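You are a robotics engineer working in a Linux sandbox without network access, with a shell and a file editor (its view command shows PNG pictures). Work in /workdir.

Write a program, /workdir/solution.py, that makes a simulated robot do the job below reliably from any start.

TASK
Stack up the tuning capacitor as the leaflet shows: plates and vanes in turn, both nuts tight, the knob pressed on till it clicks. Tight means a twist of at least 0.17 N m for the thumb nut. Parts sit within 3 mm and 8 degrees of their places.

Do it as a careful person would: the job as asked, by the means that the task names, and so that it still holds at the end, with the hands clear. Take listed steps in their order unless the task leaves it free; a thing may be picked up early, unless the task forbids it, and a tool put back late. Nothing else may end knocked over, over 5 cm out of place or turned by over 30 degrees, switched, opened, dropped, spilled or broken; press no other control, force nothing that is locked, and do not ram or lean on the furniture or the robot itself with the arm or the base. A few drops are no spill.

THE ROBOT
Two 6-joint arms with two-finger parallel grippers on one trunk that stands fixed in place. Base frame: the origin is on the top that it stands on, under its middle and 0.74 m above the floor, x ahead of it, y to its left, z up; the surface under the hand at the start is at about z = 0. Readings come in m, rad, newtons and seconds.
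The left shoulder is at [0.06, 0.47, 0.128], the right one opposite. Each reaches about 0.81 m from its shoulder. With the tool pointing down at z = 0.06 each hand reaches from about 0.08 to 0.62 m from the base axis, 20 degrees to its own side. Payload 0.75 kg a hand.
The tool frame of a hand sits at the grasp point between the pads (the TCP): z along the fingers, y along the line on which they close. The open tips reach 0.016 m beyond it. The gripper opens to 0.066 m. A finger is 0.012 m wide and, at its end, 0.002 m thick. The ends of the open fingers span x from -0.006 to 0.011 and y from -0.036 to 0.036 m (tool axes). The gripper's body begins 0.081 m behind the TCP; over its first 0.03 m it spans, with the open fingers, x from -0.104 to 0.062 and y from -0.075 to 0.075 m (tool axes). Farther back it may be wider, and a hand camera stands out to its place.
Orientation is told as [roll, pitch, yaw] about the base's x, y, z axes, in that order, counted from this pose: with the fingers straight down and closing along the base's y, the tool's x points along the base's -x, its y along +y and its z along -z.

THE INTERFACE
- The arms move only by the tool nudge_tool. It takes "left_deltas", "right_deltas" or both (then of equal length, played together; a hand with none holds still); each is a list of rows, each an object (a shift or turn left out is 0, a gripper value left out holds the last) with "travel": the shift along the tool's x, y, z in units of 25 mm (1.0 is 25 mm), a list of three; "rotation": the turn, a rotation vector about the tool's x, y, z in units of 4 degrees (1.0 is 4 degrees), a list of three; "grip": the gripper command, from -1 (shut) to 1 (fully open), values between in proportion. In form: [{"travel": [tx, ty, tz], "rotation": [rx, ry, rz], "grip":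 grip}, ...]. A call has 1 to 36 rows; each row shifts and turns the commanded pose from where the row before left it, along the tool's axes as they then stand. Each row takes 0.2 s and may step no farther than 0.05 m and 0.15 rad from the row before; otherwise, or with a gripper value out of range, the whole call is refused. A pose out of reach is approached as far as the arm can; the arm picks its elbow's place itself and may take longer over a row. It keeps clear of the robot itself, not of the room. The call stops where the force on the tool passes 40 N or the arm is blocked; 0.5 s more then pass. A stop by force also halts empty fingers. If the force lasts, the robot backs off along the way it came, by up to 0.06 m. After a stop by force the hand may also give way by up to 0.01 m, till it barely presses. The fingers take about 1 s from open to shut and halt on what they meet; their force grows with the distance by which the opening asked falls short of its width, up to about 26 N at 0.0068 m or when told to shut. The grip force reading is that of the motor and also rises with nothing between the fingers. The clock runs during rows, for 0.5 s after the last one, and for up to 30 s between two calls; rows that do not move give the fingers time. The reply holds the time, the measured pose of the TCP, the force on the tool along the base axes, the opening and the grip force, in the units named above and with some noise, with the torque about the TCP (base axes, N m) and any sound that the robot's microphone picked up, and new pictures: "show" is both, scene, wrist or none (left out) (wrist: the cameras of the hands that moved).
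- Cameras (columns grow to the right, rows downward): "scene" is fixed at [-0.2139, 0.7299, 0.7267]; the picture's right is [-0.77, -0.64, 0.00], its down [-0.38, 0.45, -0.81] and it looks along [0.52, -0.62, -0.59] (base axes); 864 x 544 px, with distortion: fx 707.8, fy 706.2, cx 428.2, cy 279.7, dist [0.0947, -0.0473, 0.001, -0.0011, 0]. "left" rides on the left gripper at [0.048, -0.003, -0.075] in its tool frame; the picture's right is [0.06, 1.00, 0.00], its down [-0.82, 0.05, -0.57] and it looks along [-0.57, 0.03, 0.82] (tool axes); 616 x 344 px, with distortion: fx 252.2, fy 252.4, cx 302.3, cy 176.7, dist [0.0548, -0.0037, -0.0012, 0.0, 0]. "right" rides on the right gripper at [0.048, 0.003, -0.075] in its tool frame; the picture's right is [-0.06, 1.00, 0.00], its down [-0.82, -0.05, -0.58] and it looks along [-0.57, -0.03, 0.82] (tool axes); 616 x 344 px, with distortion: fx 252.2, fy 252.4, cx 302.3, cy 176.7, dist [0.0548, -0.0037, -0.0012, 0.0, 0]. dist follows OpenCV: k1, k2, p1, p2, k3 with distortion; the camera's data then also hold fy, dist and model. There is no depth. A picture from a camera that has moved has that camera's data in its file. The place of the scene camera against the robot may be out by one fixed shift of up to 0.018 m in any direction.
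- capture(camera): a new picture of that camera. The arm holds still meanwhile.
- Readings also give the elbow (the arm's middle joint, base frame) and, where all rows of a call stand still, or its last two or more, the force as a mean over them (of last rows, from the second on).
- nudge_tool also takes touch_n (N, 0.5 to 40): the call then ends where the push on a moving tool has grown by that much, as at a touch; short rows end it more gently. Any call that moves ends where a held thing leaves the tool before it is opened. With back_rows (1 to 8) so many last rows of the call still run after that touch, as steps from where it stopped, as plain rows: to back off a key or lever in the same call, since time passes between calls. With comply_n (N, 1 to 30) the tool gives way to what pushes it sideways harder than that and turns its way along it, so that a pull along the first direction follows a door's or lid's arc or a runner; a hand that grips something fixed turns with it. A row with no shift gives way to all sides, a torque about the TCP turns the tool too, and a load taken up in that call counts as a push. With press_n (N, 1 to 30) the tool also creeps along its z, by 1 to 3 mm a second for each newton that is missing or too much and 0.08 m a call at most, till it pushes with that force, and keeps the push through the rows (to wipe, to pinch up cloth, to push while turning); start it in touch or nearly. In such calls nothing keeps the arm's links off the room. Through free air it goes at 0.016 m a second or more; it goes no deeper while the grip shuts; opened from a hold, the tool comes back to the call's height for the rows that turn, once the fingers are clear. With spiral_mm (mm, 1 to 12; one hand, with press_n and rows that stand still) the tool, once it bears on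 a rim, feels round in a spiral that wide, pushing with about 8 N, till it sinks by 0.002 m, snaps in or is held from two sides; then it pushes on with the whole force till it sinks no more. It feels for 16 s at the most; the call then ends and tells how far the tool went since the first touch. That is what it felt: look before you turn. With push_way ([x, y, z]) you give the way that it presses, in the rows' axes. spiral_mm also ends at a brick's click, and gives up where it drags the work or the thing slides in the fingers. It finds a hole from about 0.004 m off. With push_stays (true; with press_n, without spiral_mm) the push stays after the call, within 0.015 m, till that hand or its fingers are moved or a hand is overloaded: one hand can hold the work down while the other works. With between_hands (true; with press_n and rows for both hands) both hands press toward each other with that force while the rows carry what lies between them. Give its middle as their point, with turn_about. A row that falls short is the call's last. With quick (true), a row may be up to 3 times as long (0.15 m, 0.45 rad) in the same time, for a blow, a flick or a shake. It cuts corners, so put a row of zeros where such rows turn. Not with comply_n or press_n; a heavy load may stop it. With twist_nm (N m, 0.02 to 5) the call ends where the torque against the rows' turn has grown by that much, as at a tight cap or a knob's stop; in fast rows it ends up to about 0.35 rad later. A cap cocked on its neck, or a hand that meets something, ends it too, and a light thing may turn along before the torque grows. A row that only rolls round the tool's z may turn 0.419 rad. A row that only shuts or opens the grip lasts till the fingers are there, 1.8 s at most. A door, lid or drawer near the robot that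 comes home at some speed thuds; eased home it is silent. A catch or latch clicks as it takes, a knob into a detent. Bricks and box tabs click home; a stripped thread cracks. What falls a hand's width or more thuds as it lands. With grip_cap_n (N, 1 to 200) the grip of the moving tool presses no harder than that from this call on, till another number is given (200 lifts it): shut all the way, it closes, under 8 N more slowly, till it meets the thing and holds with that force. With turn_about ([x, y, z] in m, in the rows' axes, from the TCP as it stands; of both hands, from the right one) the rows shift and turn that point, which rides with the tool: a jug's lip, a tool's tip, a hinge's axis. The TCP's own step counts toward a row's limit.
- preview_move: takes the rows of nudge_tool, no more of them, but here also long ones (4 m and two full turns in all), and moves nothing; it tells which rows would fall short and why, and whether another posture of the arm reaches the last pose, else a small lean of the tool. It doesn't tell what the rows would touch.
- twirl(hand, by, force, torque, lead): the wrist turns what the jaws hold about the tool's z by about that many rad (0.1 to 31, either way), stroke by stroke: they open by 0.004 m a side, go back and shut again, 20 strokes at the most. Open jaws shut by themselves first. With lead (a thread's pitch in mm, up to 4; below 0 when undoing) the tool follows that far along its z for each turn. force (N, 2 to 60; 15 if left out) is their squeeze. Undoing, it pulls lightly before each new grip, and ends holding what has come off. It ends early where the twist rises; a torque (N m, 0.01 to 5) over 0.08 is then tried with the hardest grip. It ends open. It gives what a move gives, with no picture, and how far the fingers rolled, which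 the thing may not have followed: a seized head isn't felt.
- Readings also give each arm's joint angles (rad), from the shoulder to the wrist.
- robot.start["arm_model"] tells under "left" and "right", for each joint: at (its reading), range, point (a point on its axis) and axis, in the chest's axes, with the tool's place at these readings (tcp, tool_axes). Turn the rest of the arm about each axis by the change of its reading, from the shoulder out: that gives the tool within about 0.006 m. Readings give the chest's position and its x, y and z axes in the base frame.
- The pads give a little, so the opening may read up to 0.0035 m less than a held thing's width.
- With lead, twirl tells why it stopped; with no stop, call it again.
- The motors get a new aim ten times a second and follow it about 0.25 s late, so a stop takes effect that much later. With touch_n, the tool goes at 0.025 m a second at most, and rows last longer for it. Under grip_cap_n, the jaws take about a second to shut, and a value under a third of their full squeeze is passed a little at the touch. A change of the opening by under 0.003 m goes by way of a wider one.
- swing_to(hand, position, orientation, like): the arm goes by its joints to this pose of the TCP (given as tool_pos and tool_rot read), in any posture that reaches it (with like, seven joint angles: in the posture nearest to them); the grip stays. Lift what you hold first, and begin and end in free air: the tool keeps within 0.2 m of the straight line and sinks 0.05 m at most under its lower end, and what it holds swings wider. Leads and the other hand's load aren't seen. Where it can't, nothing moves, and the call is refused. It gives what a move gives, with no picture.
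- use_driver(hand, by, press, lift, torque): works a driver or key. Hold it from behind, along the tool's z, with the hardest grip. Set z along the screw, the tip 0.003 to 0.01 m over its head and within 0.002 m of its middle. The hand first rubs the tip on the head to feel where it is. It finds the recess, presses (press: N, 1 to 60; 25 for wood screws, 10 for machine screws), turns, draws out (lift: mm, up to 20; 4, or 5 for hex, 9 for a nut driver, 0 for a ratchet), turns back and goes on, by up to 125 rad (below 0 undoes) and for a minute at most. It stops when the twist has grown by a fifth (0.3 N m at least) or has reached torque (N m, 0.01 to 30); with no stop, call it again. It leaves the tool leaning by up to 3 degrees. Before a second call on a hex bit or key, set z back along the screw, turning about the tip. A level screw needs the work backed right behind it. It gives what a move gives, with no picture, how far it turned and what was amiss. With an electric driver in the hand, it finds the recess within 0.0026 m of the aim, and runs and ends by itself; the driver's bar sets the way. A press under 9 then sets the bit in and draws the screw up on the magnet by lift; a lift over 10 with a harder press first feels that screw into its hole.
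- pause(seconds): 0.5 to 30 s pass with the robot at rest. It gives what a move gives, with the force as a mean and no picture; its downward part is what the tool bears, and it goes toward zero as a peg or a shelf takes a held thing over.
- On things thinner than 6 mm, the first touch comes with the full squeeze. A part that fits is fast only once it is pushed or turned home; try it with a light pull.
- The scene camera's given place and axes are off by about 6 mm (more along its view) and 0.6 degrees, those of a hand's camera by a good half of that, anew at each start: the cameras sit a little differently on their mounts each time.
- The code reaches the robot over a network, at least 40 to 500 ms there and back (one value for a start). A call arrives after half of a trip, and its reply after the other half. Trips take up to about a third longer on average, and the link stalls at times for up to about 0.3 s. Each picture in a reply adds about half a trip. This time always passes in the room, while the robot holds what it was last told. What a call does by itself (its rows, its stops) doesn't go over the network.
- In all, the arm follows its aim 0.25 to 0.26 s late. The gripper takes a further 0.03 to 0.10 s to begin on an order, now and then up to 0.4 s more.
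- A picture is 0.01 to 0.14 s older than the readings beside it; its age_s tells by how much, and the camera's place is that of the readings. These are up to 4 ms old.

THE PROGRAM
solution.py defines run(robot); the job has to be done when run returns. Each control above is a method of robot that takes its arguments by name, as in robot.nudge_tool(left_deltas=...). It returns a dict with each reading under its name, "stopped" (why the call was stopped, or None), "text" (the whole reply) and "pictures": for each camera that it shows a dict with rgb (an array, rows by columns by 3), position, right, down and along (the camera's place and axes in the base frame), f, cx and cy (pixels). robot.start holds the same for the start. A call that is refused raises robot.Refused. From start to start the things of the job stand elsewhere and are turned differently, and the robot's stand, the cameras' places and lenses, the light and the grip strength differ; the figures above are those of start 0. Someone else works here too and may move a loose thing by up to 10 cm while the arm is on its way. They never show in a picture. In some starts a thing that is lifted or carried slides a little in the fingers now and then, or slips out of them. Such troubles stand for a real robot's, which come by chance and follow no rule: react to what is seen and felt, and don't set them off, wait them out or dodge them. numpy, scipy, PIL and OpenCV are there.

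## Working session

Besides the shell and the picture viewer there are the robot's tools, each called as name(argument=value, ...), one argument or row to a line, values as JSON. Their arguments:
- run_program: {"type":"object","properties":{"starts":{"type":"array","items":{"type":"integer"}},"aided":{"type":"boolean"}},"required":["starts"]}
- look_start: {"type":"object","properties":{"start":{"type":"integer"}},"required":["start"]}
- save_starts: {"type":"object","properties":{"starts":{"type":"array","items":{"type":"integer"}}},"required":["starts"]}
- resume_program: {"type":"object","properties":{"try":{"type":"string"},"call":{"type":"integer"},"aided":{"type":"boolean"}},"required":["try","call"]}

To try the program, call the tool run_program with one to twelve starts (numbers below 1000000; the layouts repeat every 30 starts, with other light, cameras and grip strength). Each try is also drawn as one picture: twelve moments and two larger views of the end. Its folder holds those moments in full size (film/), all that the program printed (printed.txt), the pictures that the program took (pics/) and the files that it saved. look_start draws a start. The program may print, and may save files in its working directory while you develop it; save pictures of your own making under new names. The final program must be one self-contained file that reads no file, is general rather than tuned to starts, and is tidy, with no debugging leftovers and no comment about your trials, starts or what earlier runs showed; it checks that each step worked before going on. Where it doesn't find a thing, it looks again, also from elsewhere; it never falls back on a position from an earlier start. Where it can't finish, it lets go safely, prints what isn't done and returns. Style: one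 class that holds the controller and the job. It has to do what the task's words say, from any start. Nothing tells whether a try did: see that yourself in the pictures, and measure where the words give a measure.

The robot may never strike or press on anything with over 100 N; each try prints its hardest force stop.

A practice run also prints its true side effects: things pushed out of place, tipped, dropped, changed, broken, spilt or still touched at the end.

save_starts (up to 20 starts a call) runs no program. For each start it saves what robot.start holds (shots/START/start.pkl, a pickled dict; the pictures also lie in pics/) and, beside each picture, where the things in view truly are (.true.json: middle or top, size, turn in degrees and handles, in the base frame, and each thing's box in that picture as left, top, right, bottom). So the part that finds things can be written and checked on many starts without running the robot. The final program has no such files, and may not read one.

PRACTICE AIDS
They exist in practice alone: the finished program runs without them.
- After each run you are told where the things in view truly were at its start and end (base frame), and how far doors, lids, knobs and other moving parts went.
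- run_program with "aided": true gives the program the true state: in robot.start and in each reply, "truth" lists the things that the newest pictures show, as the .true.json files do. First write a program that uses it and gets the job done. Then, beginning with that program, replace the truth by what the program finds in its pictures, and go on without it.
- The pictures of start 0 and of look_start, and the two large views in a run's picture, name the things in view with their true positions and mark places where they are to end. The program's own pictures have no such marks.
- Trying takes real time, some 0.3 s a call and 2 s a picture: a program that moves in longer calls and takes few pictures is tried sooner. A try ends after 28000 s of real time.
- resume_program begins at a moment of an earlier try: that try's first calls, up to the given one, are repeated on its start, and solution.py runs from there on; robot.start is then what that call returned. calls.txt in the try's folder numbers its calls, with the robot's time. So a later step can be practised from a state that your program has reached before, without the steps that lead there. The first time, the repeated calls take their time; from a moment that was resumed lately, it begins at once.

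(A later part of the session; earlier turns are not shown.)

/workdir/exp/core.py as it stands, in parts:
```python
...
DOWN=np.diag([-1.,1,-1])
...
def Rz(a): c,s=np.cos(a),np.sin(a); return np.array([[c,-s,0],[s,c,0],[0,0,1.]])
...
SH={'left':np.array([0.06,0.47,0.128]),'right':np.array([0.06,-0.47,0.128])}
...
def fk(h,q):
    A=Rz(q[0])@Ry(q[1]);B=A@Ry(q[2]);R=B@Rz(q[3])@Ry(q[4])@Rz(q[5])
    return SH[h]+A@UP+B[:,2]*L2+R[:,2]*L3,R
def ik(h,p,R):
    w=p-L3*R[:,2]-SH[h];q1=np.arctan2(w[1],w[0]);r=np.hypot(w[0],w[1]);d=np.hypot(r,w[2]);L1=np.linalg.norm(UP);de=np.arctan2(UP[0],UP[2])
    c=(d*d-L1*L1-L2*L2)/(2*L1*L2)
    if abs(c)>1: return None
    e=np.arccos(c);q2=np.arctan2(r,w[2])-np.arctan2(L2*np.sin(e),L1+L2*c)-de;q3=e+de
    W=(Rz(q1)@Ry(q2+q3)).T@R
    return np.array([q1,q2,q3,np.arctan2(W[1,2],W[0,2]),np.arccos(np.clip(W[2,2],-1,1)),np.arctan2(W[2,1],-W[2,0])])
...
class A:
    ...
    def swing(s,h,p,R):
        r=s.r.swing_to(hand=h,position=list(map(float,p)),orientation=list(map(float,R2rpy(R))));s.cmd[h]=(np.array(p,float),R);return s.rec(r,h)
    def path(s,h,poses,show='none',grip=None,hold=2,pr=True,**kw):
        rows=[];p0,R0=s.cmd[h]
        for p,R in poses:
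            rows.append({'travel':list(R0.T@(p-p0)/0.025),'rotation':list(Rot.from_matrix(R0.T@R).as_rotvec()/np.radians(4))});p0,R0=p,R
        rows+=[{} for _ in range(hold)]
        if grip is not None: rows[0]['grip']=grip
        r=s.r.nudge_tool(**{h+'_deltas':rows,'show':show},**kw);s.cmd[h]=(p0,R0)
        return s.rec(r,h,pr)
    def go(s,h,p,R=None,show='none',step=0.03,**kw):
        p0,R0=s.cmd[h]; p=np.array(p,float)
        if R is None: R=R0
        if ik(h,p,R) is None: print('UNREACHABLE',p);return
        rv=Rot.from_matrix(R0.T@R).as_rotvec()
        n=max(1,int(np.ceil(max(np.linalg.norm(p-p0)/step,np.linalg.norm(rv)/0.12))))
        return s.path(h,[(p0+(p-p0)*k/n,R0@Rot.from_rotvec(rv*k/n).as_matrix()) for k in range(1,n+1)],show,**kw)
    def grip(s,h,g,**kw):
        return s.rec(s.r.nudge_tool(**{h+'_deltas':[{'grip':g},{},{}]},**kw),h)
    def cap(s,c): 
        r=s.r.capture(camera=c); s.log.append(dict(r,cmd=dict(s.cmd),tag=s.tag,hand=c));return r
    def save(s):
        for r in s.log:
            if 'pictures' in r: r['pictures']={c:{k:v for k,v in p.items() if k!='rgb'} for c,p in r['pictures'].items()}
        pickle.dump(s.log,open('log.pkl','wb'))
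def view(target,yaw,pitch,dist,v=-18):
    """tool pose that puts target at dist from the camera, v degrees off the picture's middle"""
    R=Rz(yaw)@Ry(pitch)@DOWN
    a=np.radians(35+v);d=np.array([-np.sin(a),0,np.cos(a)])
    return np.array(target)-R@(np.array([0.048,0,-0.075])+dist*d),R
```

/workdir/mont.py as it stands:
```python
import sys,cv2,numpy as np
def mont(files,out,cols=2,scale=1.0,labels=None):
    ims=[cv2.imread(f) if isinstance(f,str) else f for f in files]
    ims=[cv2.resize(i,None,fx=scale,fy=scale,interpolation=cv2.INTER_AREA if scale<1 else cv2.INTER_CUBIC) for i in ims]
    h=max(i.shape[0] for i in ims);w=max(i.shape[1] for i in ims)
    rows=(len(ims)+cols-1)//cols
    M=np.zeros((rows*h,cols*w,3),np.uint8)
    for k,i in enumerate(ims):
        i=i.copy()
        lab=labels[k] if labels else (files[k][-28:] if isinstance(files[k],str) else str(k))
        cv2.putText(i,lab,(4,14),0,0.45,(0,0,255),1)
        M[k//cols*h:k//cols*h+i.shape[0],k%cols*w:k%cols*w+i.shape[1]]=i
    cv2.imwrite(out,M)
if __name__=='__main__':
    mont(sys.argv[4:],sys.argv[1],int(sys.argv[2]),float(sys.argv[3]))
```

View /workdir/tmp/m1.png

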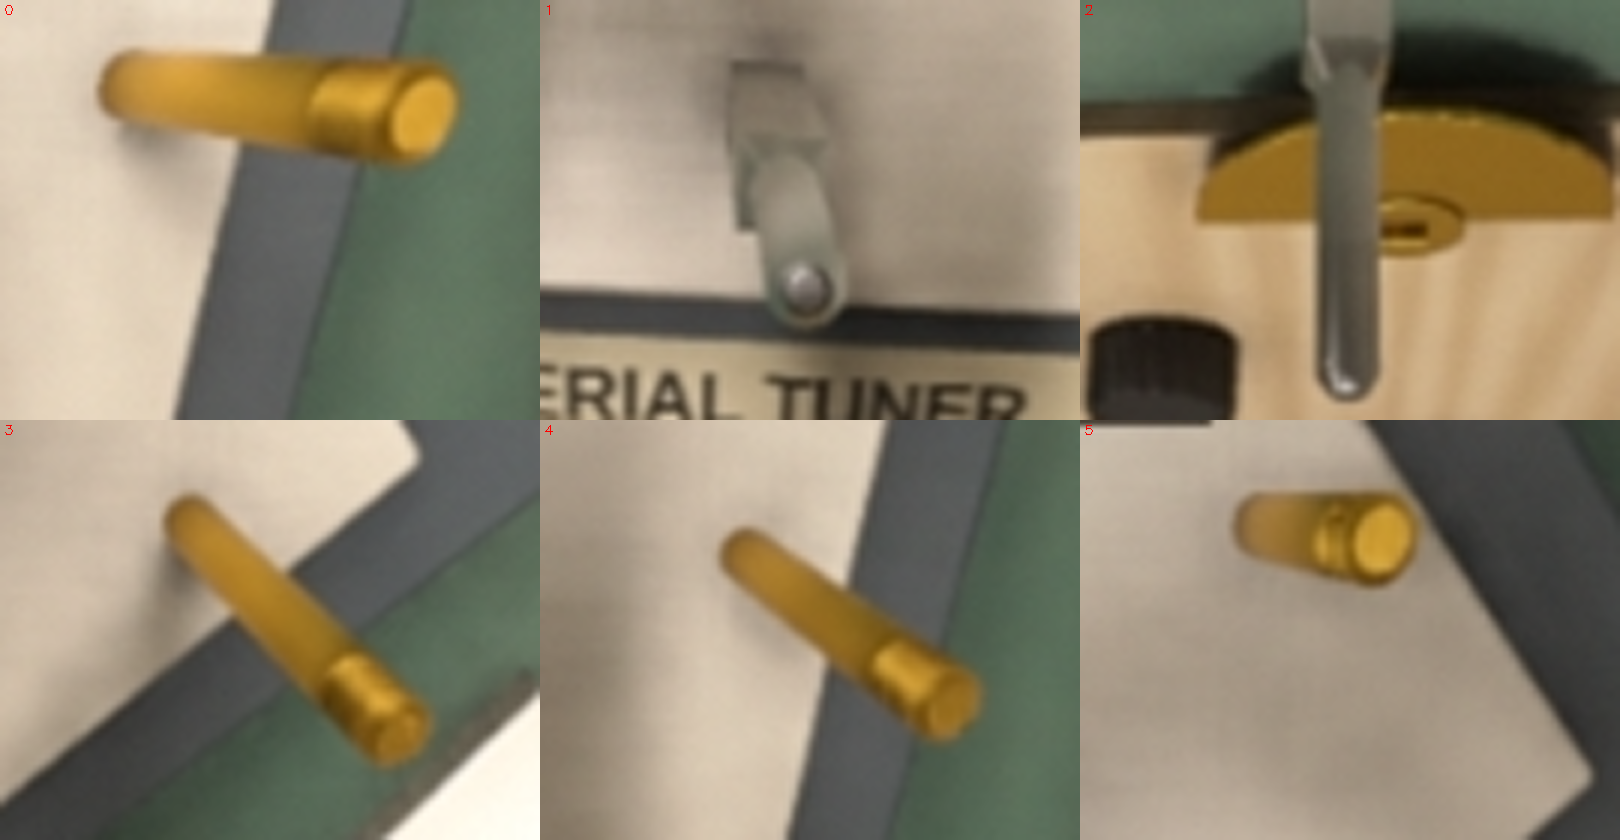

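```bash
cd /workdir; mkdir -p src; cat > exp/vis0.py <<'E'
import numpy as np, cv2, json, pickle
from scipy.spatial.transform import Rotation as Rot
from scipy.optimize import least_squares
np.set_printoptions(linewidth=200,suppress=True,precision=4)
def pose(R=None,p=(0,0,0)):
    T=np.eye(4); T[:3,3]=p
    if R is not None: T[:3,:3]=R
    return T
def inv(T): return pose(T[:3,:3].T,-T[:3,:3].T@T[:3,3])
def app(T,P): return P@T[:3,:3].T+T[:3,3]
def rz(a): return Rot.from_rotvec([0,0,a]).as_matrix()
def twist(v): return pose(Rot.from_rotvec(v[3:]).as_matrix(),v[:3])
class View:
    def __init__(s,pic):
        s.rgb=np.asarray(pic['rgb']);s.f=np.array([pic['f'],pic['fy']]);s.c=np.array([pic['cx'],pic['cy']]);s.k=np.array(pic['dist'],float)
        R=np.array([pic['right'],pic['down'],pic['along']]).T;U,_,V=np.linalg.svd(R);s.T=pose(U@V,pic['position'])
        s.img=s.rgb.astype(np.float32)
    def project(s,P):
        z=np.maximum(P[...,2],1e-3);x=P[...,0]/z;y=P[...,1]/z;r=np.minimum(x*x+y*y,4);k1,k2,p1,p2,k3=s.k
        g=1+r*(k1+r*(k2+r*k3))
        return np.stack([x*g+2*p1*x*y+p2*(r+2*x*x),y*g+p1*(r+2*y*y)+2*p2*x*y],-1)*s.f+s.c
    def rays(s,uv):
        K=np.array([[s.f[0],0,s.c[0]],[0,s.f[1],s.c[1]],[0,0,1]])
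        x=cv2.undistortPoints(np.array(uv,float).reshape(-1,1,2),K,s.k).reshape(-1,2);return np.c_[x,np.ones(len(x))]
def load(path):
    p=json.load(open(path+'.json'));p['rgb']=cv2.imread(path+'.png')[...,::-1].copy();return View(p)
Z=np.array([0,0,1.])
def seg(a,b,n):
    a=np.array(a,float);b=np.array(b,float);t=(np.arange(n)+.5)/n;d=(b-a)/np.linalg.norm(b-a)
    return a+t[:,None]*(b-a),np.tile(d,(n,1))
def arc(c,r,a0,a1,n):
    a=a0+(a1-a0)*(np.arange(n)+.5)/n;s=np.sign(a1-a0)
    return np.array(c)+r*np.c_[np.cos(a),np.sin(a)],s*np.c_[-np.sin(a),np.cos(a)]
def box(x0,x1,y0,y1,n,m): return [seg((x0,y0),(x1,y0),n),seg((x1,y0),(x1,y1),m),seg((x1,y1),(x0,y1),n),seg((x0,y1),(x0,y0),m)]
class Shape:
    def __init__(s): s.E=[];s.rods=[];s.slabs=[]
    def rim(s,curves,z,up):
        for P,T in curves:
            n=len(P);s.E.append(np.c_[P,np.full(n,z),T,np.zeros(n),T[:,1],-T[:,0],np.zeros(n),np.full(n,up)])
    def slab(s,curves,z0,z1,inside):
        s.rim(curves,z1,1);s.rim(curves,z0,-1);s.slabs.append((z0,z1,inside))
    def rod(s,c,r,z0,z1,n,m,top=True,bot=True):
        if top: s.rim([arc(c,r,0,2*np.pi,n)],z1,1)
        if bot: s.rim([arc(c,r,0,2*np.pi,n)],z0,-1)
        s.rods.append((c[0],c[1],r,z0,z1,m))
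    def points(s,eye):
        E=np.vstack(s.E);P=E[:,:3];T=E[:,3:6];d=eye-P
        side=(E[:,6:9]*d).sum(1)>0;face=(E[:,9]*d[:,2]>0)|(E[:,9]==0)
        vis=side|face;P=[P];T=[T];vis=[vis]
        for x,y,r,z0,z1,m in s.rods:
            e=eye[:2]-(x,y);D=np.hypot(*e);a=np.arctan2(e[1],e[0]);b=np.arccos(min(1,r/D))
            for w in(a-b,a+b):
                P.append(np.c_[np.full(m,x+r*np.cos(w)),np.full(m,y+r*np.sin(w)),z0+(z1-z0)*(np.arange(m)+.5)/m]);T.append(np.tile(Z,(m,1)));vis.append(np.full(m,D>r))
        P=np.vstack(P);T=np.vstack(T);vis=np.concatenate(vis)
        return P,T,vis&~s.hides(P,eye)
    def hides(s,P,eye,eps=2e-4):
        d=eye-P;h=np.zeros(len(P),bool)
        for z0,z1,inside in s.slabs:
            for z in(z0+eps,(z0+z1)/2,z1-eps):
                t=(z-P[:,2])/d[:,2];Q=P+t[:,None]*d;h|=(t>0)&(t<1)&(inside(Q[:,0],Q[:,1])>eps/4)
        for x,y,r,z0,z1,m in s.rods:
            ta=(z0+eps-P[:,2])/d[:,2];tb=(z1-eps-P[:,2])/d[:,2];lo=np.maximum(np.minimum(ta,tb),0);hi=np.minimum(np.maximum(ta,tb),1)
            o=P[:,:2]-(x,y);t=np.clip(-(o*d[:,:2]).sum(1)/(d[:,:2]**2).sum(1),lo,hi)
            h|=(hi>lo)&(np.hypot(*(o+t[:,None]*d[:,:2]).T)<r-eps/4)
        return h
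def inbox(x0,x1,y0,y1): return lambda x,y:np.minimum(np.minimum(x-x0,x1-x),np.minimum(y-y0,y1-y))
def match(v,Tco,P,T,r,sig,thr=5):
    Q=app(Tco,P);uv=v.project(Q);t=v.project(app(Tco,P+T*1e-4))-uv;t/=np.linalg.norm(t,axis=1)[:,None]+1e-9;n=np.c_[t[:,1],-t[:,0]]
    s=np.arange(-r-1,r+1.01,0.5);pr=0
    for k in(-1,0,1):
        g=(uv[:,None]+n[:,None]*s[None,:,None]+k*t[:,None]).astype(np.float32);pr=pr+cv2.remap(v.img,g[...,0],g[...,1],cv2.INTER_CUBIC)/3
    d=pr[:,2:]-pr[:,:-2];m=d.mean(2,keepdims=True);G=np.sqrt(m[...,0]**2+3*((d-m)**2).sum(2));s=s[2:-2]
    a,b,c=G[:,:-2],G[:,1:-1],G[:,2:];pk=(b>=a)&(b>c)&(b>thr)
    sc=pk*np.sqrt(b)*np.exp(-.5*(s/sig)**2);i=sc.argmax(1);k=np.arange(len(P));a,b,c=a[k,i],b[k,i],c[k,i]
    off=s[i]+0.25*(a-c)/np.minimum(a-2*b+c,-1e-6)
    H,W=v.img.shape[:2];ok=(sc[k,i]>0)&(uv[:,0]>3)&(uv[:,0]<W-4)&(uv[:,1]>4)&(uv[:,1]<H-4)&(Q[:,2]>0.02)
    return uv+n*np.clip(off,-r,r)[:,None],n,ok,b
def free(v,uv):
    # crude finger mask for open fingers
    m=getattr(v,'mask',None)
    if m is None:
        m=np.ones(v.img.shape[:2],np.uint8)
        if m.shape[0]==344:
            cv2.fillPoly(m,[np.array([(0,165),(232,112),(238,150),(160,344),(0,344)]),np.array([(616,165),(385,112),(378,150),(455,344),(616,344)])],0)
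        v.mask=m
    u=np.clip(uv.round().astype(int),0,[m.shape[1]-1,m.shape[0]-1]);return m[u[:,1],u[:,0]]>0
def joint(views,Ts,make,par,freep,sched=((8,6),(6,4),(4,2.5),(3,1.5),(2,1),(2,1),(2,.8))):
    par=dict(par);Ts=list(Ts)
    for it,(r,sig) in enumerate(sched):
        S=make(par);M=[]
        for v,T in zip(views,Ts):
            eye=inv(T)[:3,3];P,Tn,vis=S.points(eye);q,n,ok,b=match(v,T,P,Tn,r,sig);ok&=vis&free(v,q);M.append((q,n,ok,np.minimum(b/20,1)**.5,eye))
        def res(x):
            p=dict(par);p.update({k:par[k]+x[i] for i,k in enumerate(freep)});S=make(p);S.hides=lambda P,e:np.zeros(len(P),bool);o=[x[:len(freep)]*0.05]
            for j,(v,T,(q,n,ok,w,eye)) in enumerate(zip(views,Ts,M)):
                P=S.points(eye)[0];Tj=T@twist(x[len(freep)+6*j:][:6]*[1e-3,1e-3,1e-3,.02,.02,.02]);o.append((((v.project(app(Tj,P))-q)*n).sum(1)*w)[ok])
            return np.concatenate(o)
        sol=least_squares(res,np.zeros(len(freep)+6*len(views)),loss='cauchy',f_scale=sig*.4,max_nfev=8,diff_step=None);x=sol.x
        par.update({k:par[k]+x[i] for i,k in enumerate(freep)});Ts=[T@twist(x[len(freep)+6*j:][:6]*[1e-3,1e-3,1e-3,.02,.02,.02]) for j,T in enumerate(Ts)]
    print({k:round(float(par[k]),2) for k in freep},'mad',np.median(np.abs(sol.fun)).round(3),len(sol.fun))
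    return par,Ts
def draw(v,T,S,sc=3,crop=True):
    P,_,vis=S.points(inv(T)[:3,3]);uv=v.project(app(T,P[vis]));im=cv2.resize(v.rgb[...,::-1],None,fx=sc,fy=sc,interpolation=cv2.INTER_CUBIC)
    for u in (uv+.5)*sc-.5: cv2.circle(im,tuple((u*8).round().astype(int)),8,(255,0,255),-1,cv2.LINE_AA,3)
    if crop:
        a=np.maximum((uv.min(0)-8)*sc,0).astype(int);b=((uv.max(0)+8)*sc).astype(int);im=im[a[1]:b[1],a[0]:b[0]]
    return im
mm=1e-3
def base(p):
    p={k:v*mm for k,v in p.items()};S=Shape()
    S.slab(box(-.08,.08,-.062,.062,40,30),p['z0'],p['h1'],inbox(-.08,.08,-.062,.062))
    S.slab(box(-p['cx'],p['cx'],p['cy0'],p['cy1'],40,24),p['h1'],p['h2'],inbox(-p['cx'],p['cx'],p['cy0'],p['cy1']))
    S.rim(box(-p['lx'],p['lx'],p['ly0'],p['ly1'],24,6),p['h1']+2e-4,0)
    for s in(-1,1):
        S.rod((s*p['px'],p['py']),p['pr'],p['h2'],p['pz']-p['ch'],12,20);S.rim([arc((s*p['px'],p['py']),p['pt'],0,2*np.pi,12)],p['pz'],1)
    S.rod((0,p['sy']),p['sr'],p['sq'],p['sz'],12,12,top=False,bot=False)
    a=p['sa'];S.rim(box(-a,a,p['sy']-a,p['sy']+a,3,3),p['h2'],-1);S.rods.append((0,p['sy'],a,p['h2'],p['sq'],0))
    for sx in(-1,1):
        for sy in(-1,1):
            z=np.linspace(p['h2']+.003,p['sq']-.004,10);S.E.append(np.c_[np.full(10,sx*a),np.full(10,p['sy']+sy*a),z,np.tile(Z,(10,1)),np.zeros((10,4))])
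    return S
def plate(p):
    p={k:v*mm for k,v in p.items()};S=Shape();y0,y1=-p['w'],p['w'];r=p['nr'];c=(0,p['ny']);a=np.arcsin((y0-c[1])/r);x=r*np.cos(a)
    cur=[seg((-.058,y0),(-x,y0),16),arc(c,r,np.pi-a,a,20),seg((x,y0),(.058,y0),16)]+box(-.058,.058,y0,y1,40,16)[1:]
    S.slab(cur,p['z0'],p['t'],lambda X,Y:np.minimum(inbox(-.058,.058,y0,y1)(X,Y),np.hypot(X,Y-c[1])-r))
    for s in(-1,1):
        S.rod((s*p['px'],p['py']),p['br'],p['t'],p['h'],24,3);S.rim([arc((s*p['px'],p['py']),p['hr'],0,2*np.pi,14)],p['h'],0)
    return S
def vane(p):
    p={k:v*mm for k,v in p.items()};S=Shape();R=p['R'];r=p['r']
    S.slab([arc((0,0),R,-np.pi/2,np.pi/2,50),seg((0,R),(0,r),12),seg((0,-r),(0,-R),12)],p['b0'],p['b1'],lambda X,Y:np.minimum(X,R-np.hypot(X,Y)))
    S.rod((0,0),r,0,p['h'],32,3);a=p['a'];S.rim(box(-a,a,-a,a,4,4),p['h'],0)
    return S
def ring(p):
    p={k:v*mm for k,v in p.items()};S=Shape();S.rod((0,0),p['r'],p['z0'],p['h'],40,4);S.rim([arc((0,0),p['hr'],0,2*np.pi,14)],p['h'],0);return S
def endplate(p):
    p={k:v*mm for k,v in p.items()};S=Shape();S.slab(box(-.06,.06,-p['w'],p['w'],40,18),0,p['t'],inbox(-.06,.06,-p['w'],p['w']))
    for c,r in(((-p['px'],p['py']),p['hr']),((p['px'],p['py']),p['hr']),((0,p['sy']),p['sr'])): S.rim([arc(c,r,0,2*np.pi,12)],p['t'],0)
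    return S
E
cat > exp/fit1.py <<'E'
exec(open('exp/vis0.py').read());import sys;sys.path.insert(0,'.')
from mont import mont
d='runs/005_start3/pics/'
# hand-picked corners (montage coordinates / 1.3) -> rough base dimensions
V=[load(d+f'{n}_left') for n in(231,233,234,235,236,237,238)]
W=pose(rz(np.radians(-7)),(0.288,0.038,0))
def bp(v,uv,z):
    r=v.rays([np.array(uv)/1.3])[0]@v.T[:3,:3].T;P=v.T[:3,3]+r*(z-v.T[2,3])/r[2];return (app(inv(W),P)*1000).round(1)
for uv in((274,467-447),(515,485-447),(486,615-447),(302,524-447),(480,535-447),(395,578-447),(313,615-447),(459,642-447)): print(bp(V[2],uv,.02))
print('slab',[bp(V[1],uv,.012) for uv in((1013-801,60),(1352-801,126),(1206-801,232))],[bp(V[3],uv,.012) for uv in((1031-801,568-447),(1172-801,688-447),(1361-801,538-447))],bp(V[2],(496,648-447),.012))
E
python3 exp/fit1.py
```

```text
[-67.6  45.2  20. ]
[56.5 46.6 20. ]
[ 58.6 -24.6  20. ]
[-55.9  20.3  20. ]
[44.  22.2 20. ]
[-1.9 -5.1 20. ]
[-53.5 -33.3  20. ]
[ 44.9 -45.2  20. ]
slab [array([-86.6, -55. ,  12. ]), array([71.1, 72.1, 12. ]), array([ 72.4, -47.4,  12. ])] [array([-88.1,  67.4,  12. ]), array([-88. , -59.1,  12. ]), array([ 72.7, -54.7,  12. ])] [ 73.9 -51.9  12. ]
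```

```bash
cd /workdir; cat > exp/fit1.py <<'E'
exec(open('exp/vis0.py').read());import sys;sys.path.insert(0,'.')
from mont import mont
d='runs/005_start3/pics/'
V=[load(d+f'{n}_left') for n in(231,233,234,235,236,237,238)]
W=pose(rz(np.radians(-7)),(0.288,0.038,0))@pose(None,(-.006,.007,0))
par=dict(z0=0,h1=12,h2=20,cx=61,cy0=-31,cy1=38,lx=48,ly0=-53,ly1=-39,px=50,py=14,pr=3,pz=90,ch=.8,pt=2.2,sy=-12,sr=3,sq=68,sz=98,sa=4)
Ts=[inv(v.T)@W for v in V]
_,Ts=joint(V,Ts,base,par,[],((20,15),(16,10),(12,8),(8,5),(6,4)))
par,Ts=joint(V,Ts,base,par,['cx','cy0','cy1','lx','ly0','ly1','px','py','sy'],((8,5),(6,4),(6,3),(4,2)))
par,Ts=joint(V,Ts,base,par,['z0','h2','cx','cy0','cy1','lx','ly0','ly1','px','py','pr','pz','pt','sy','sr','sa'])
pickle.dump((par,Ts),open('tmp/base.pkl','wb'))
for v,T in zip(V,Ts):
    E=v.T@T@inv(pose(rz(np.radians(-7)),(0.288,0.038,0)));print(((v.T@T)[:3,3]*1000).round(1),np.degrees(Rot.from_matrix(E[:3,:3]).as_rotvec()).round(2))
mont([draw(V[i],Ts[i],base(par),2.5) for i in(2,4,5,6)],'tmp/m1.png',2,1)
E
time python3 exp/fit1.py
```

```text
{} mad 0.906 2540
{'cx': 63.08, 'cy0': -37.52, 'cy1': 35.6, 'lx': 51.35, 'ly0': -61.72, 'ly1': -45.02, 'px': 49.24, 'py': 11.11, 'sy': -15.33} mad 0.195 2618
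{'z0': 0.0, 'h2': 19.25, 'cx': 63.13, 'cy0': -38.02, 'cy1': 35.0, 'lx': 51.18, 'ly0': -61.91, 'ly1': -45.3, 'px': 49.2, 'py': 10.59, 'pr': 2.92, 'pz': 88.23, 'pt': 2.79, 'sy': -16.01, 'sr': 3.07, 'sa': 4.06} mad 0.11 2463
[281.   53.6  -0.1] [0.18 1.79 0.46]
[283.4  52.    0.1] [0.23 3.64 0.36]
[283.5  49.6  -0.5] [0.18 3.4  0.44]
[281.7  47.7   0.1] [0.16 2.97 0.43]
[290.9  44.3   4.4] [-0.64  2.52  1.25]
[284.7  50.4  -0.3] [0.28 3.34 0.34]
[283.5  52.2   0.4] [ 0.69 -0.85  1.13]
real	1m14.241s
user	1m20.024s
sys	0m0.467s
```

View /workdir/tmp/m1.png

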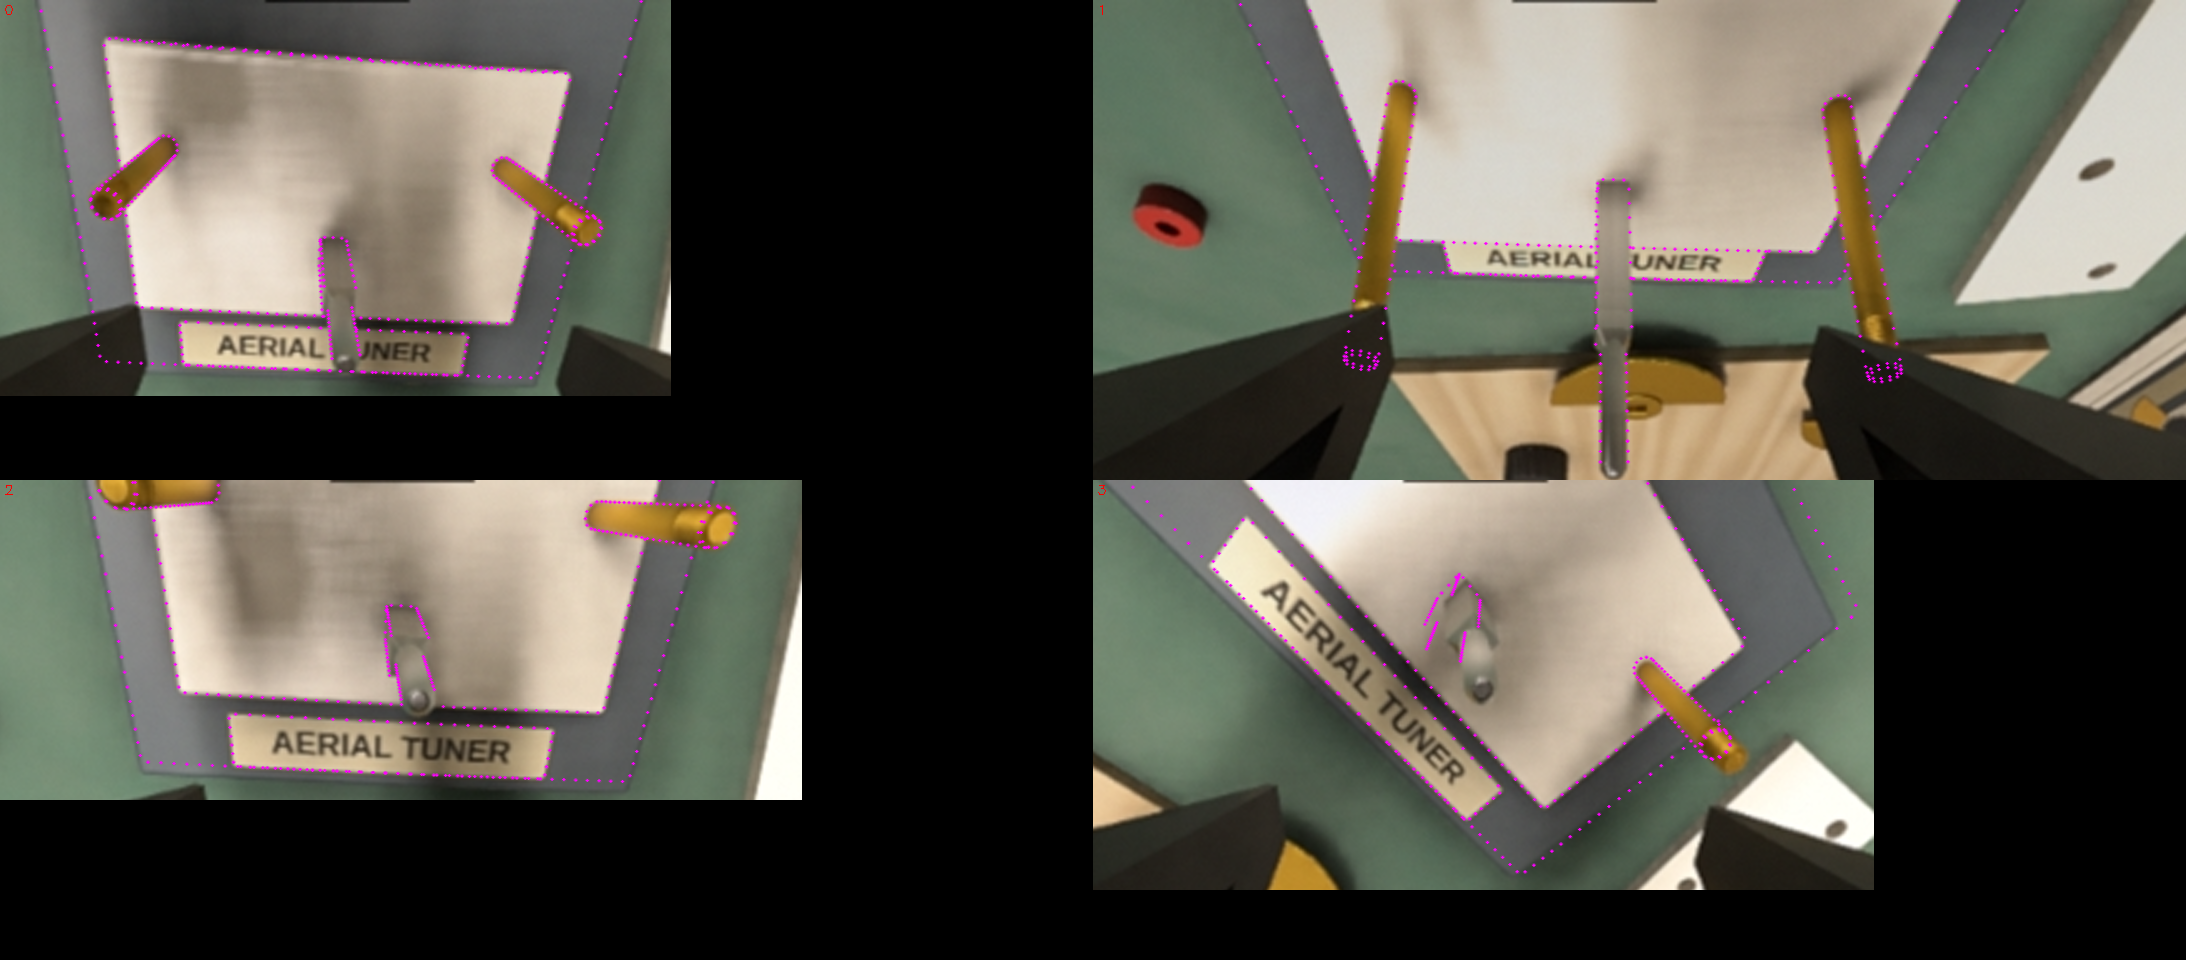

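```bash
cd /workdir; export OMP_NUM_THREADS=1; cat > exp/fit1.py <<'E'
exec(open('exp/vis0.py').read());import sys;sys.path.insert(0,'.')
from mont import mont
d='runs/005_start3/pics/'
V=[load(d+f'{n}_left') for n in(231,233,234,235,236,237,238)]
par,Ts=pickle.load(open('tmp/base.pkl','rb'))
Ts[6]=inv(V[6].T)@V[5].T@Ts[5]
for k in('cy0','cy1','ly0','ly1','py','sy'): par[k]+=4
Ts=[T@pose(None,(0,-.004,0)) for T in Ts]
par.update(pt=2.2,pz=89,h2=20)
_,Ts=joint(V,Ts,base,par,[],((6,4),(6,3),(4,3)))
par,Ts=joint(V,Ts,base,par,['h2','cx','cy0','cy1','lx','ly0','ly1','px','py','pr','pz','sy','sr','sa'],((5,3),(4,2),(3,1.5),(2,1),(2,1)))
pickle.dump((par,Ts),open('tmp/base2.pkl','wb'))
for v,T in zip(V,Ts):
    E=v.T@T@inv(pose(rz(np.radians(-7)),(0.288,0.038,0)));print(((v.T@T)[:3,3]*1000).round(1),np.degrees(Rot.from_matrix(E[:3,:3]).as_rotvec()).round(2))
E
cat > exp/fit2.py <<'E'
exec(open('exp/vis0.py').read());import sys;sys.path.insert(0,'.')
from mont import mont
d='runs/005_start3/pics/'
def init(v,W,uv,P):
    T=inv(v.T)@W;Q=app(T,np.array(P));r=v.rays([uv])[0];T[:3,3]+=r*Q[2]-Q;return T
def m(x,y,k): return ((x-532*(k%3))/1.9+170,(y-380*(k//3))/1.9)
out=[]
V=[load(d+f'{n}_left') for n in(241,242,243,244)]
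W=pose(rz(np.radians(102)),(0.137,0.285,0))
uv=[((1206-801)/1.3,(1478-1341)/1.3),m(312,208,0),m(827,247,1),m(1380,285,2)]
par=dict(w=22.5,nr=14.5,ny=-22.5,z0=0,t=1.5,px=49,py=3,br=8,h=12,hr=3.5)
Ts=[init(v,W,u,(0,-.008,.0015)) for v,u in zip(V,uv)]
_,Ts=joint(V,Ts,plate,par,[],((14,10),(12,8),(8,5),(6,4)))
par,Ts=joint(V,Ts,plate,par,['w','nr','ny','px','py'],((8,6),(6,4),(4,2)))
par,Ts=joint(V,Ts,plate,par,['w','nr','ny','px','py','br','h','hr'],((4,2),(3,1.5),(2,1),(2,1)))
out+=[draw(V[i],Ts[i],plate(par),2) for i in(0,1,2)]
V=[load(d+f'{n}_right') for n in(252,253)]
W=pose(rz(np.radians(-90)),(0.412,-0.135,0.009))
par=dict(R=40,r=12,b0=7.5,b1=9,h=12,a=4.3)
Ts=[init(v,W,u,(0,0,.012)) for v,u in zip(V,[m(294,636,3),m(808,736,4)])]
_,Ts=joint(V,Ts,vane,par,[],((14,10),(12,8),(8,5),(6,4)))
par,Ts=joint(V,Ts,vane,par,['r','b0','b1','a'],((4,2),(3,1.5),(2,1),(2,1)))
out+=[draw(V[i],Ts[i],vane(par),3) for i in(0,1)]
V=[load(d+f'{n}_left') for n in(231,234,237,247)]
mont(out+[cv2.imread(d+'247_left.png')],'tmp/m1.png',3,1)
E
python3 exp/fit1.py & python3 exp/fit2.py; wait
```

```text
{} mad 0.712 882
{'w': 22.23, 'nr': 15.98, 'ny': -22.98, 'px': 47.67, 'py': 0.84} mad 0.443 818
{'w': 22.17, 'nr': 15.83, 'ny': -22.68, 'px': 48.19, 'py': 0.52, 'br': 7.93, 'h': 9.31, 'hr': 3.35} mad 0.138 827
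{} mad 0.49 298
{'r': 11.9, 'b0': 8.97, 'b1': 8.97, 'a': 4.3} mad 0.079 239
{} mad 0.201 2637
{'h2': 19.25, 'cx': 63.27, 'cy0': -34.75, 'cy1': 38.6, 'lx': 51.29, 'ly0': -58.62, 'ly1': -41.99, 'px': 49.28, 'py': 14.12, 'pr': 2.93, 'pz': 89.09, 'sy': -12.57, 'sr': 3.06, 'sa': 4.08} mad 0.115 2652
[281.5  50.   -1.2] [-0.16  3.51  0.45]
[283.   48.5  -0.7] [0.14 3.58 0.32]
[283.   46.1  -0.9] [0.23 3.37 0.48]
[281.2  44.2  -0.5] [0.17 2.99 0.46]
[290.6  40.7   4.2] [-0.58  2.51  1.26]
[284.3  47.   -0.5] [0.37 3.36 0.31]
[283.9  48.8   0.2] [0.04 3.45 0.28]
```

View /workdir/tmp/m1.png

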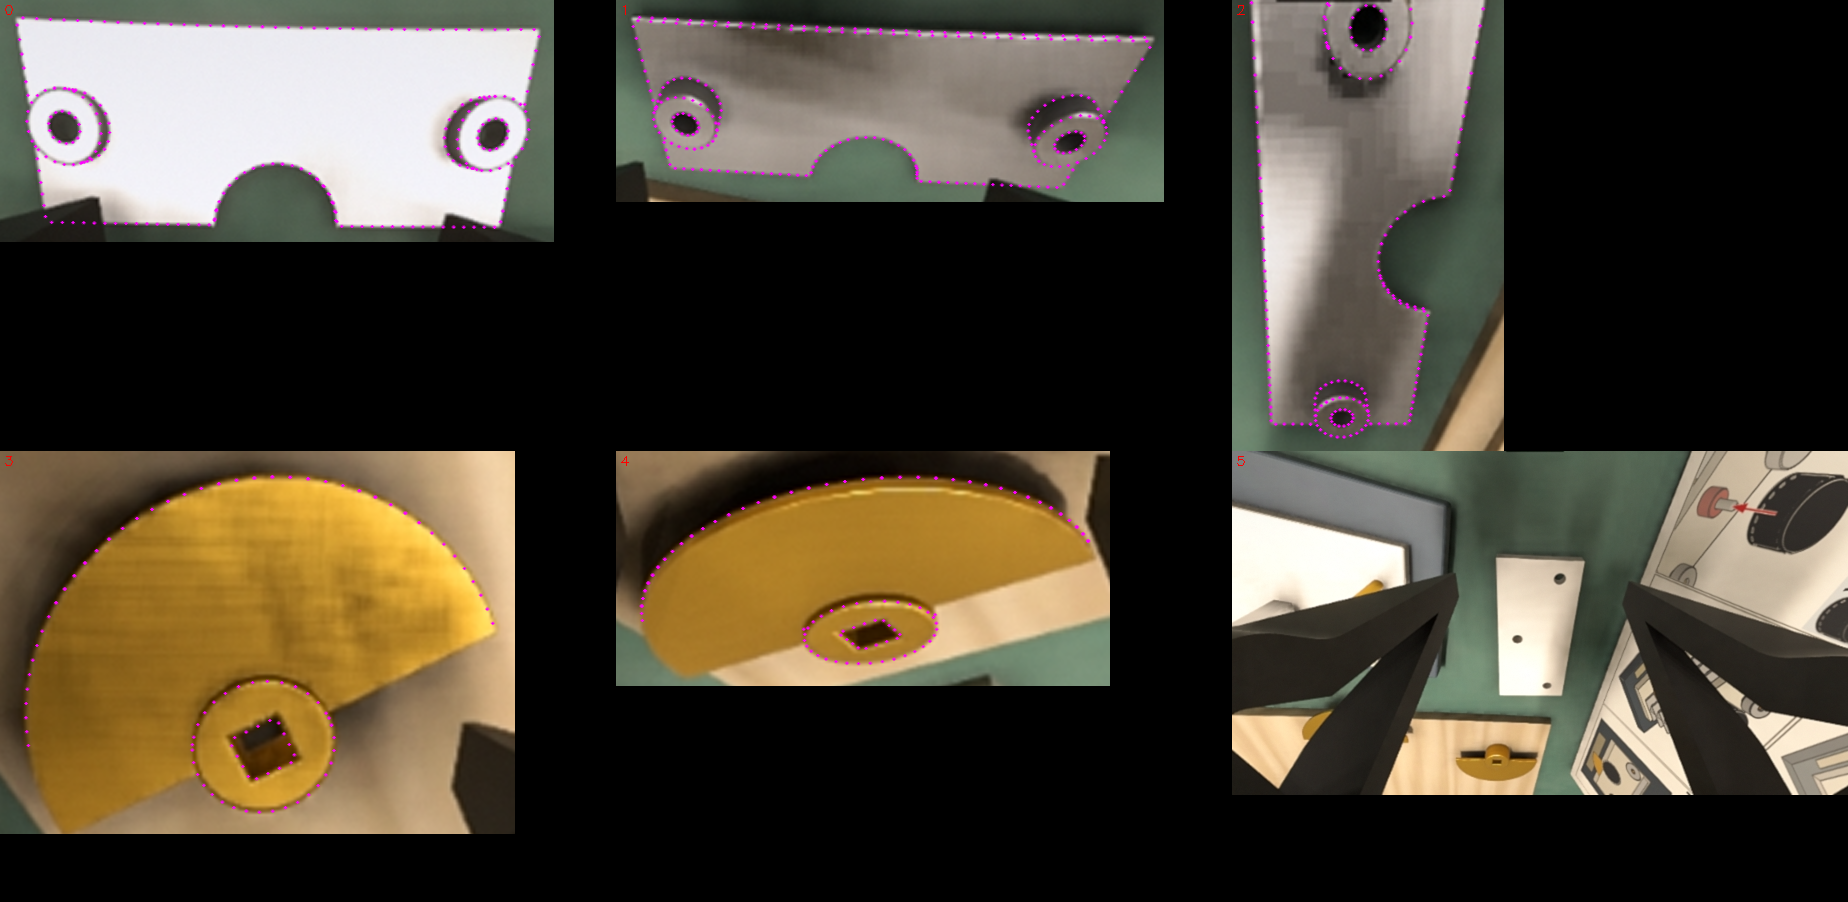

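```bash
cd /workdir; cat >> exp/core.py <<'E'
def gj(a,h,p,R,show='none',rate=0.1,**kw):
    q0=ik(h,*a.cmd[h]);q1=ik(h,np.array(p,float),R)
    if q1 is None or q1[2]<0.45 or abs(q1[5])>3.0 or q1[4]>2.15 or q1[1]<-0.35: return None
    n=int(max(1,np.ceil(np.abs((q1-q0)/[.6,.6,.6,1,1,1]).sum()/rate*.75),np.ceil(np.linalg.norm(np.array(p)-a.cmd[h][0])/.035)))
    P=[fk(h,q0+(q1-q0)*k/n) for k in range(1,n+1)]
    while len(P)>33: a.path(h,P[:33],hold=0,pr=False);P=P[33:]
    return a.path(h,P,show,pr=False,**kw)
E
cat > exp/e3.py <<'E'
def run(robot):
    a=A(robot);rng=np.random.default_rng(1)
    home={'left':([0.3,0.42,0.25],DOWN),'right':([0.3,-0.42,0.25],DOWN)}
    for h in home: a.swing(h,*home[h])
    T=a.cap('scene')['truth'];b=[t for t in T if t['name']=='capacitor base'][0];B=np.array(b['centre']);by=np.radians(b['yaw'])
    a.log[-1]['tag']='scene'
    for h in home:
        a.tag='base';az=np.arctan2(*(B-SH[h])[[1,0]])
        gj(a,h,B-[.05*np.cos(az),.05*np.sin(az),-.14],Rz(az)@DOWN)
        for y in np.linspace(-2.6,2.6,12):
            p,R=view(B+[0,0,-.01],az+y,rng.uniform(-.45,.15),rng.uniform(.18,.22),rng.uniform(-18,-10))
            if p[2]>.135: gj(a,h,p,R,'wrist')
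            else: gj(a,h,p+[0,0,.135-p[2]],R,'wrist')
        gj(a,h,B-[.05*np.cos(az),.05*np.sin(az),-.14],Rz(az)@DOWN)
        for t in T:
            if t['name'] not in('notched plate','brass vane','ceramic end plate','red collar','thumb nut','fluted black knob'): continue
            P=np.array(t['centre']);d=P-SH[h]
            if not .29<np.hypot(*d[:2])<.5 or P[0]>.42 or np.hypot(*(P-B)[:2])<.14 or np.hypot(*P[:2])<.17: continue
            a.tag=t['name'];az=np.arctan2(d[1],d[0])
            gj(a,h,P+[0,0,.16],Rz(az)@DOWN)
            for y,pi,di in((0,0,.2),(0,0,.14),(1.2,-.4,.14),(-1.2,-.3,.14)):
                if gj(a,h,*view(P,az+y,pi,di,-14),'wrist'): a.log[-1]['target']=t
            gj(a,h,P+[0,0,.16],Rz(az)@DOWN)
        gj(a,h,*home[h])
        a.tag='fingers'
        for g in(0.5,0,-0.5,-1,1): a.path(h,[a.cmd[h]],'wrist',grip=g,hold=6,pr=False)
    h='left' if B[1]>0 else 'right';a.tag='lift'
    S=B+Rz(by)@[0,-.012,0];az=np.arctan2(*(B-SH[h])[[1,0]])
    y=min((by+np.pi/2,by-np.pi/2),key=lambda y:-np.cos(y-az));R=Rz(y)@DOWN
    gj(a,h,S+[0,0,.1],R);a.go(h,S+[0,0,.012],step=.01,show='wrist');a.go(h,S+[0,0,.012],hold=5);a.grip(h,-1);a.go(h,S+[0,0,.012],hold=5,show='wrist')
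    for k in range(1,6): a.go(h,S+[0,0,.012+.012*k],step=.004,hold=5,show='wrist' if k==5 else 'none')
    print([t for t in a.last['truth'] if t['name']=='capacitor base'])
    a.go(h,S+[-.05,-.06*np.sign(B[1]),.072],Rz(.7)@R,step=.01,hold=5,show='both')
    print([t for t in a.last['truth'] if t['name']=='capacitor base'])
    a.go(h,S+[-.05,-.06*np.sign(B[1]),.012],step=.005,hold=5);a.grip(h,1);a.go(h,a.cmd[h][0]+[0,0,.1]);gj(a,h,*home[h])
    a.save()
E
cat exp/core.py exp/e3.py > solution.py
```

```text
(no output)
```

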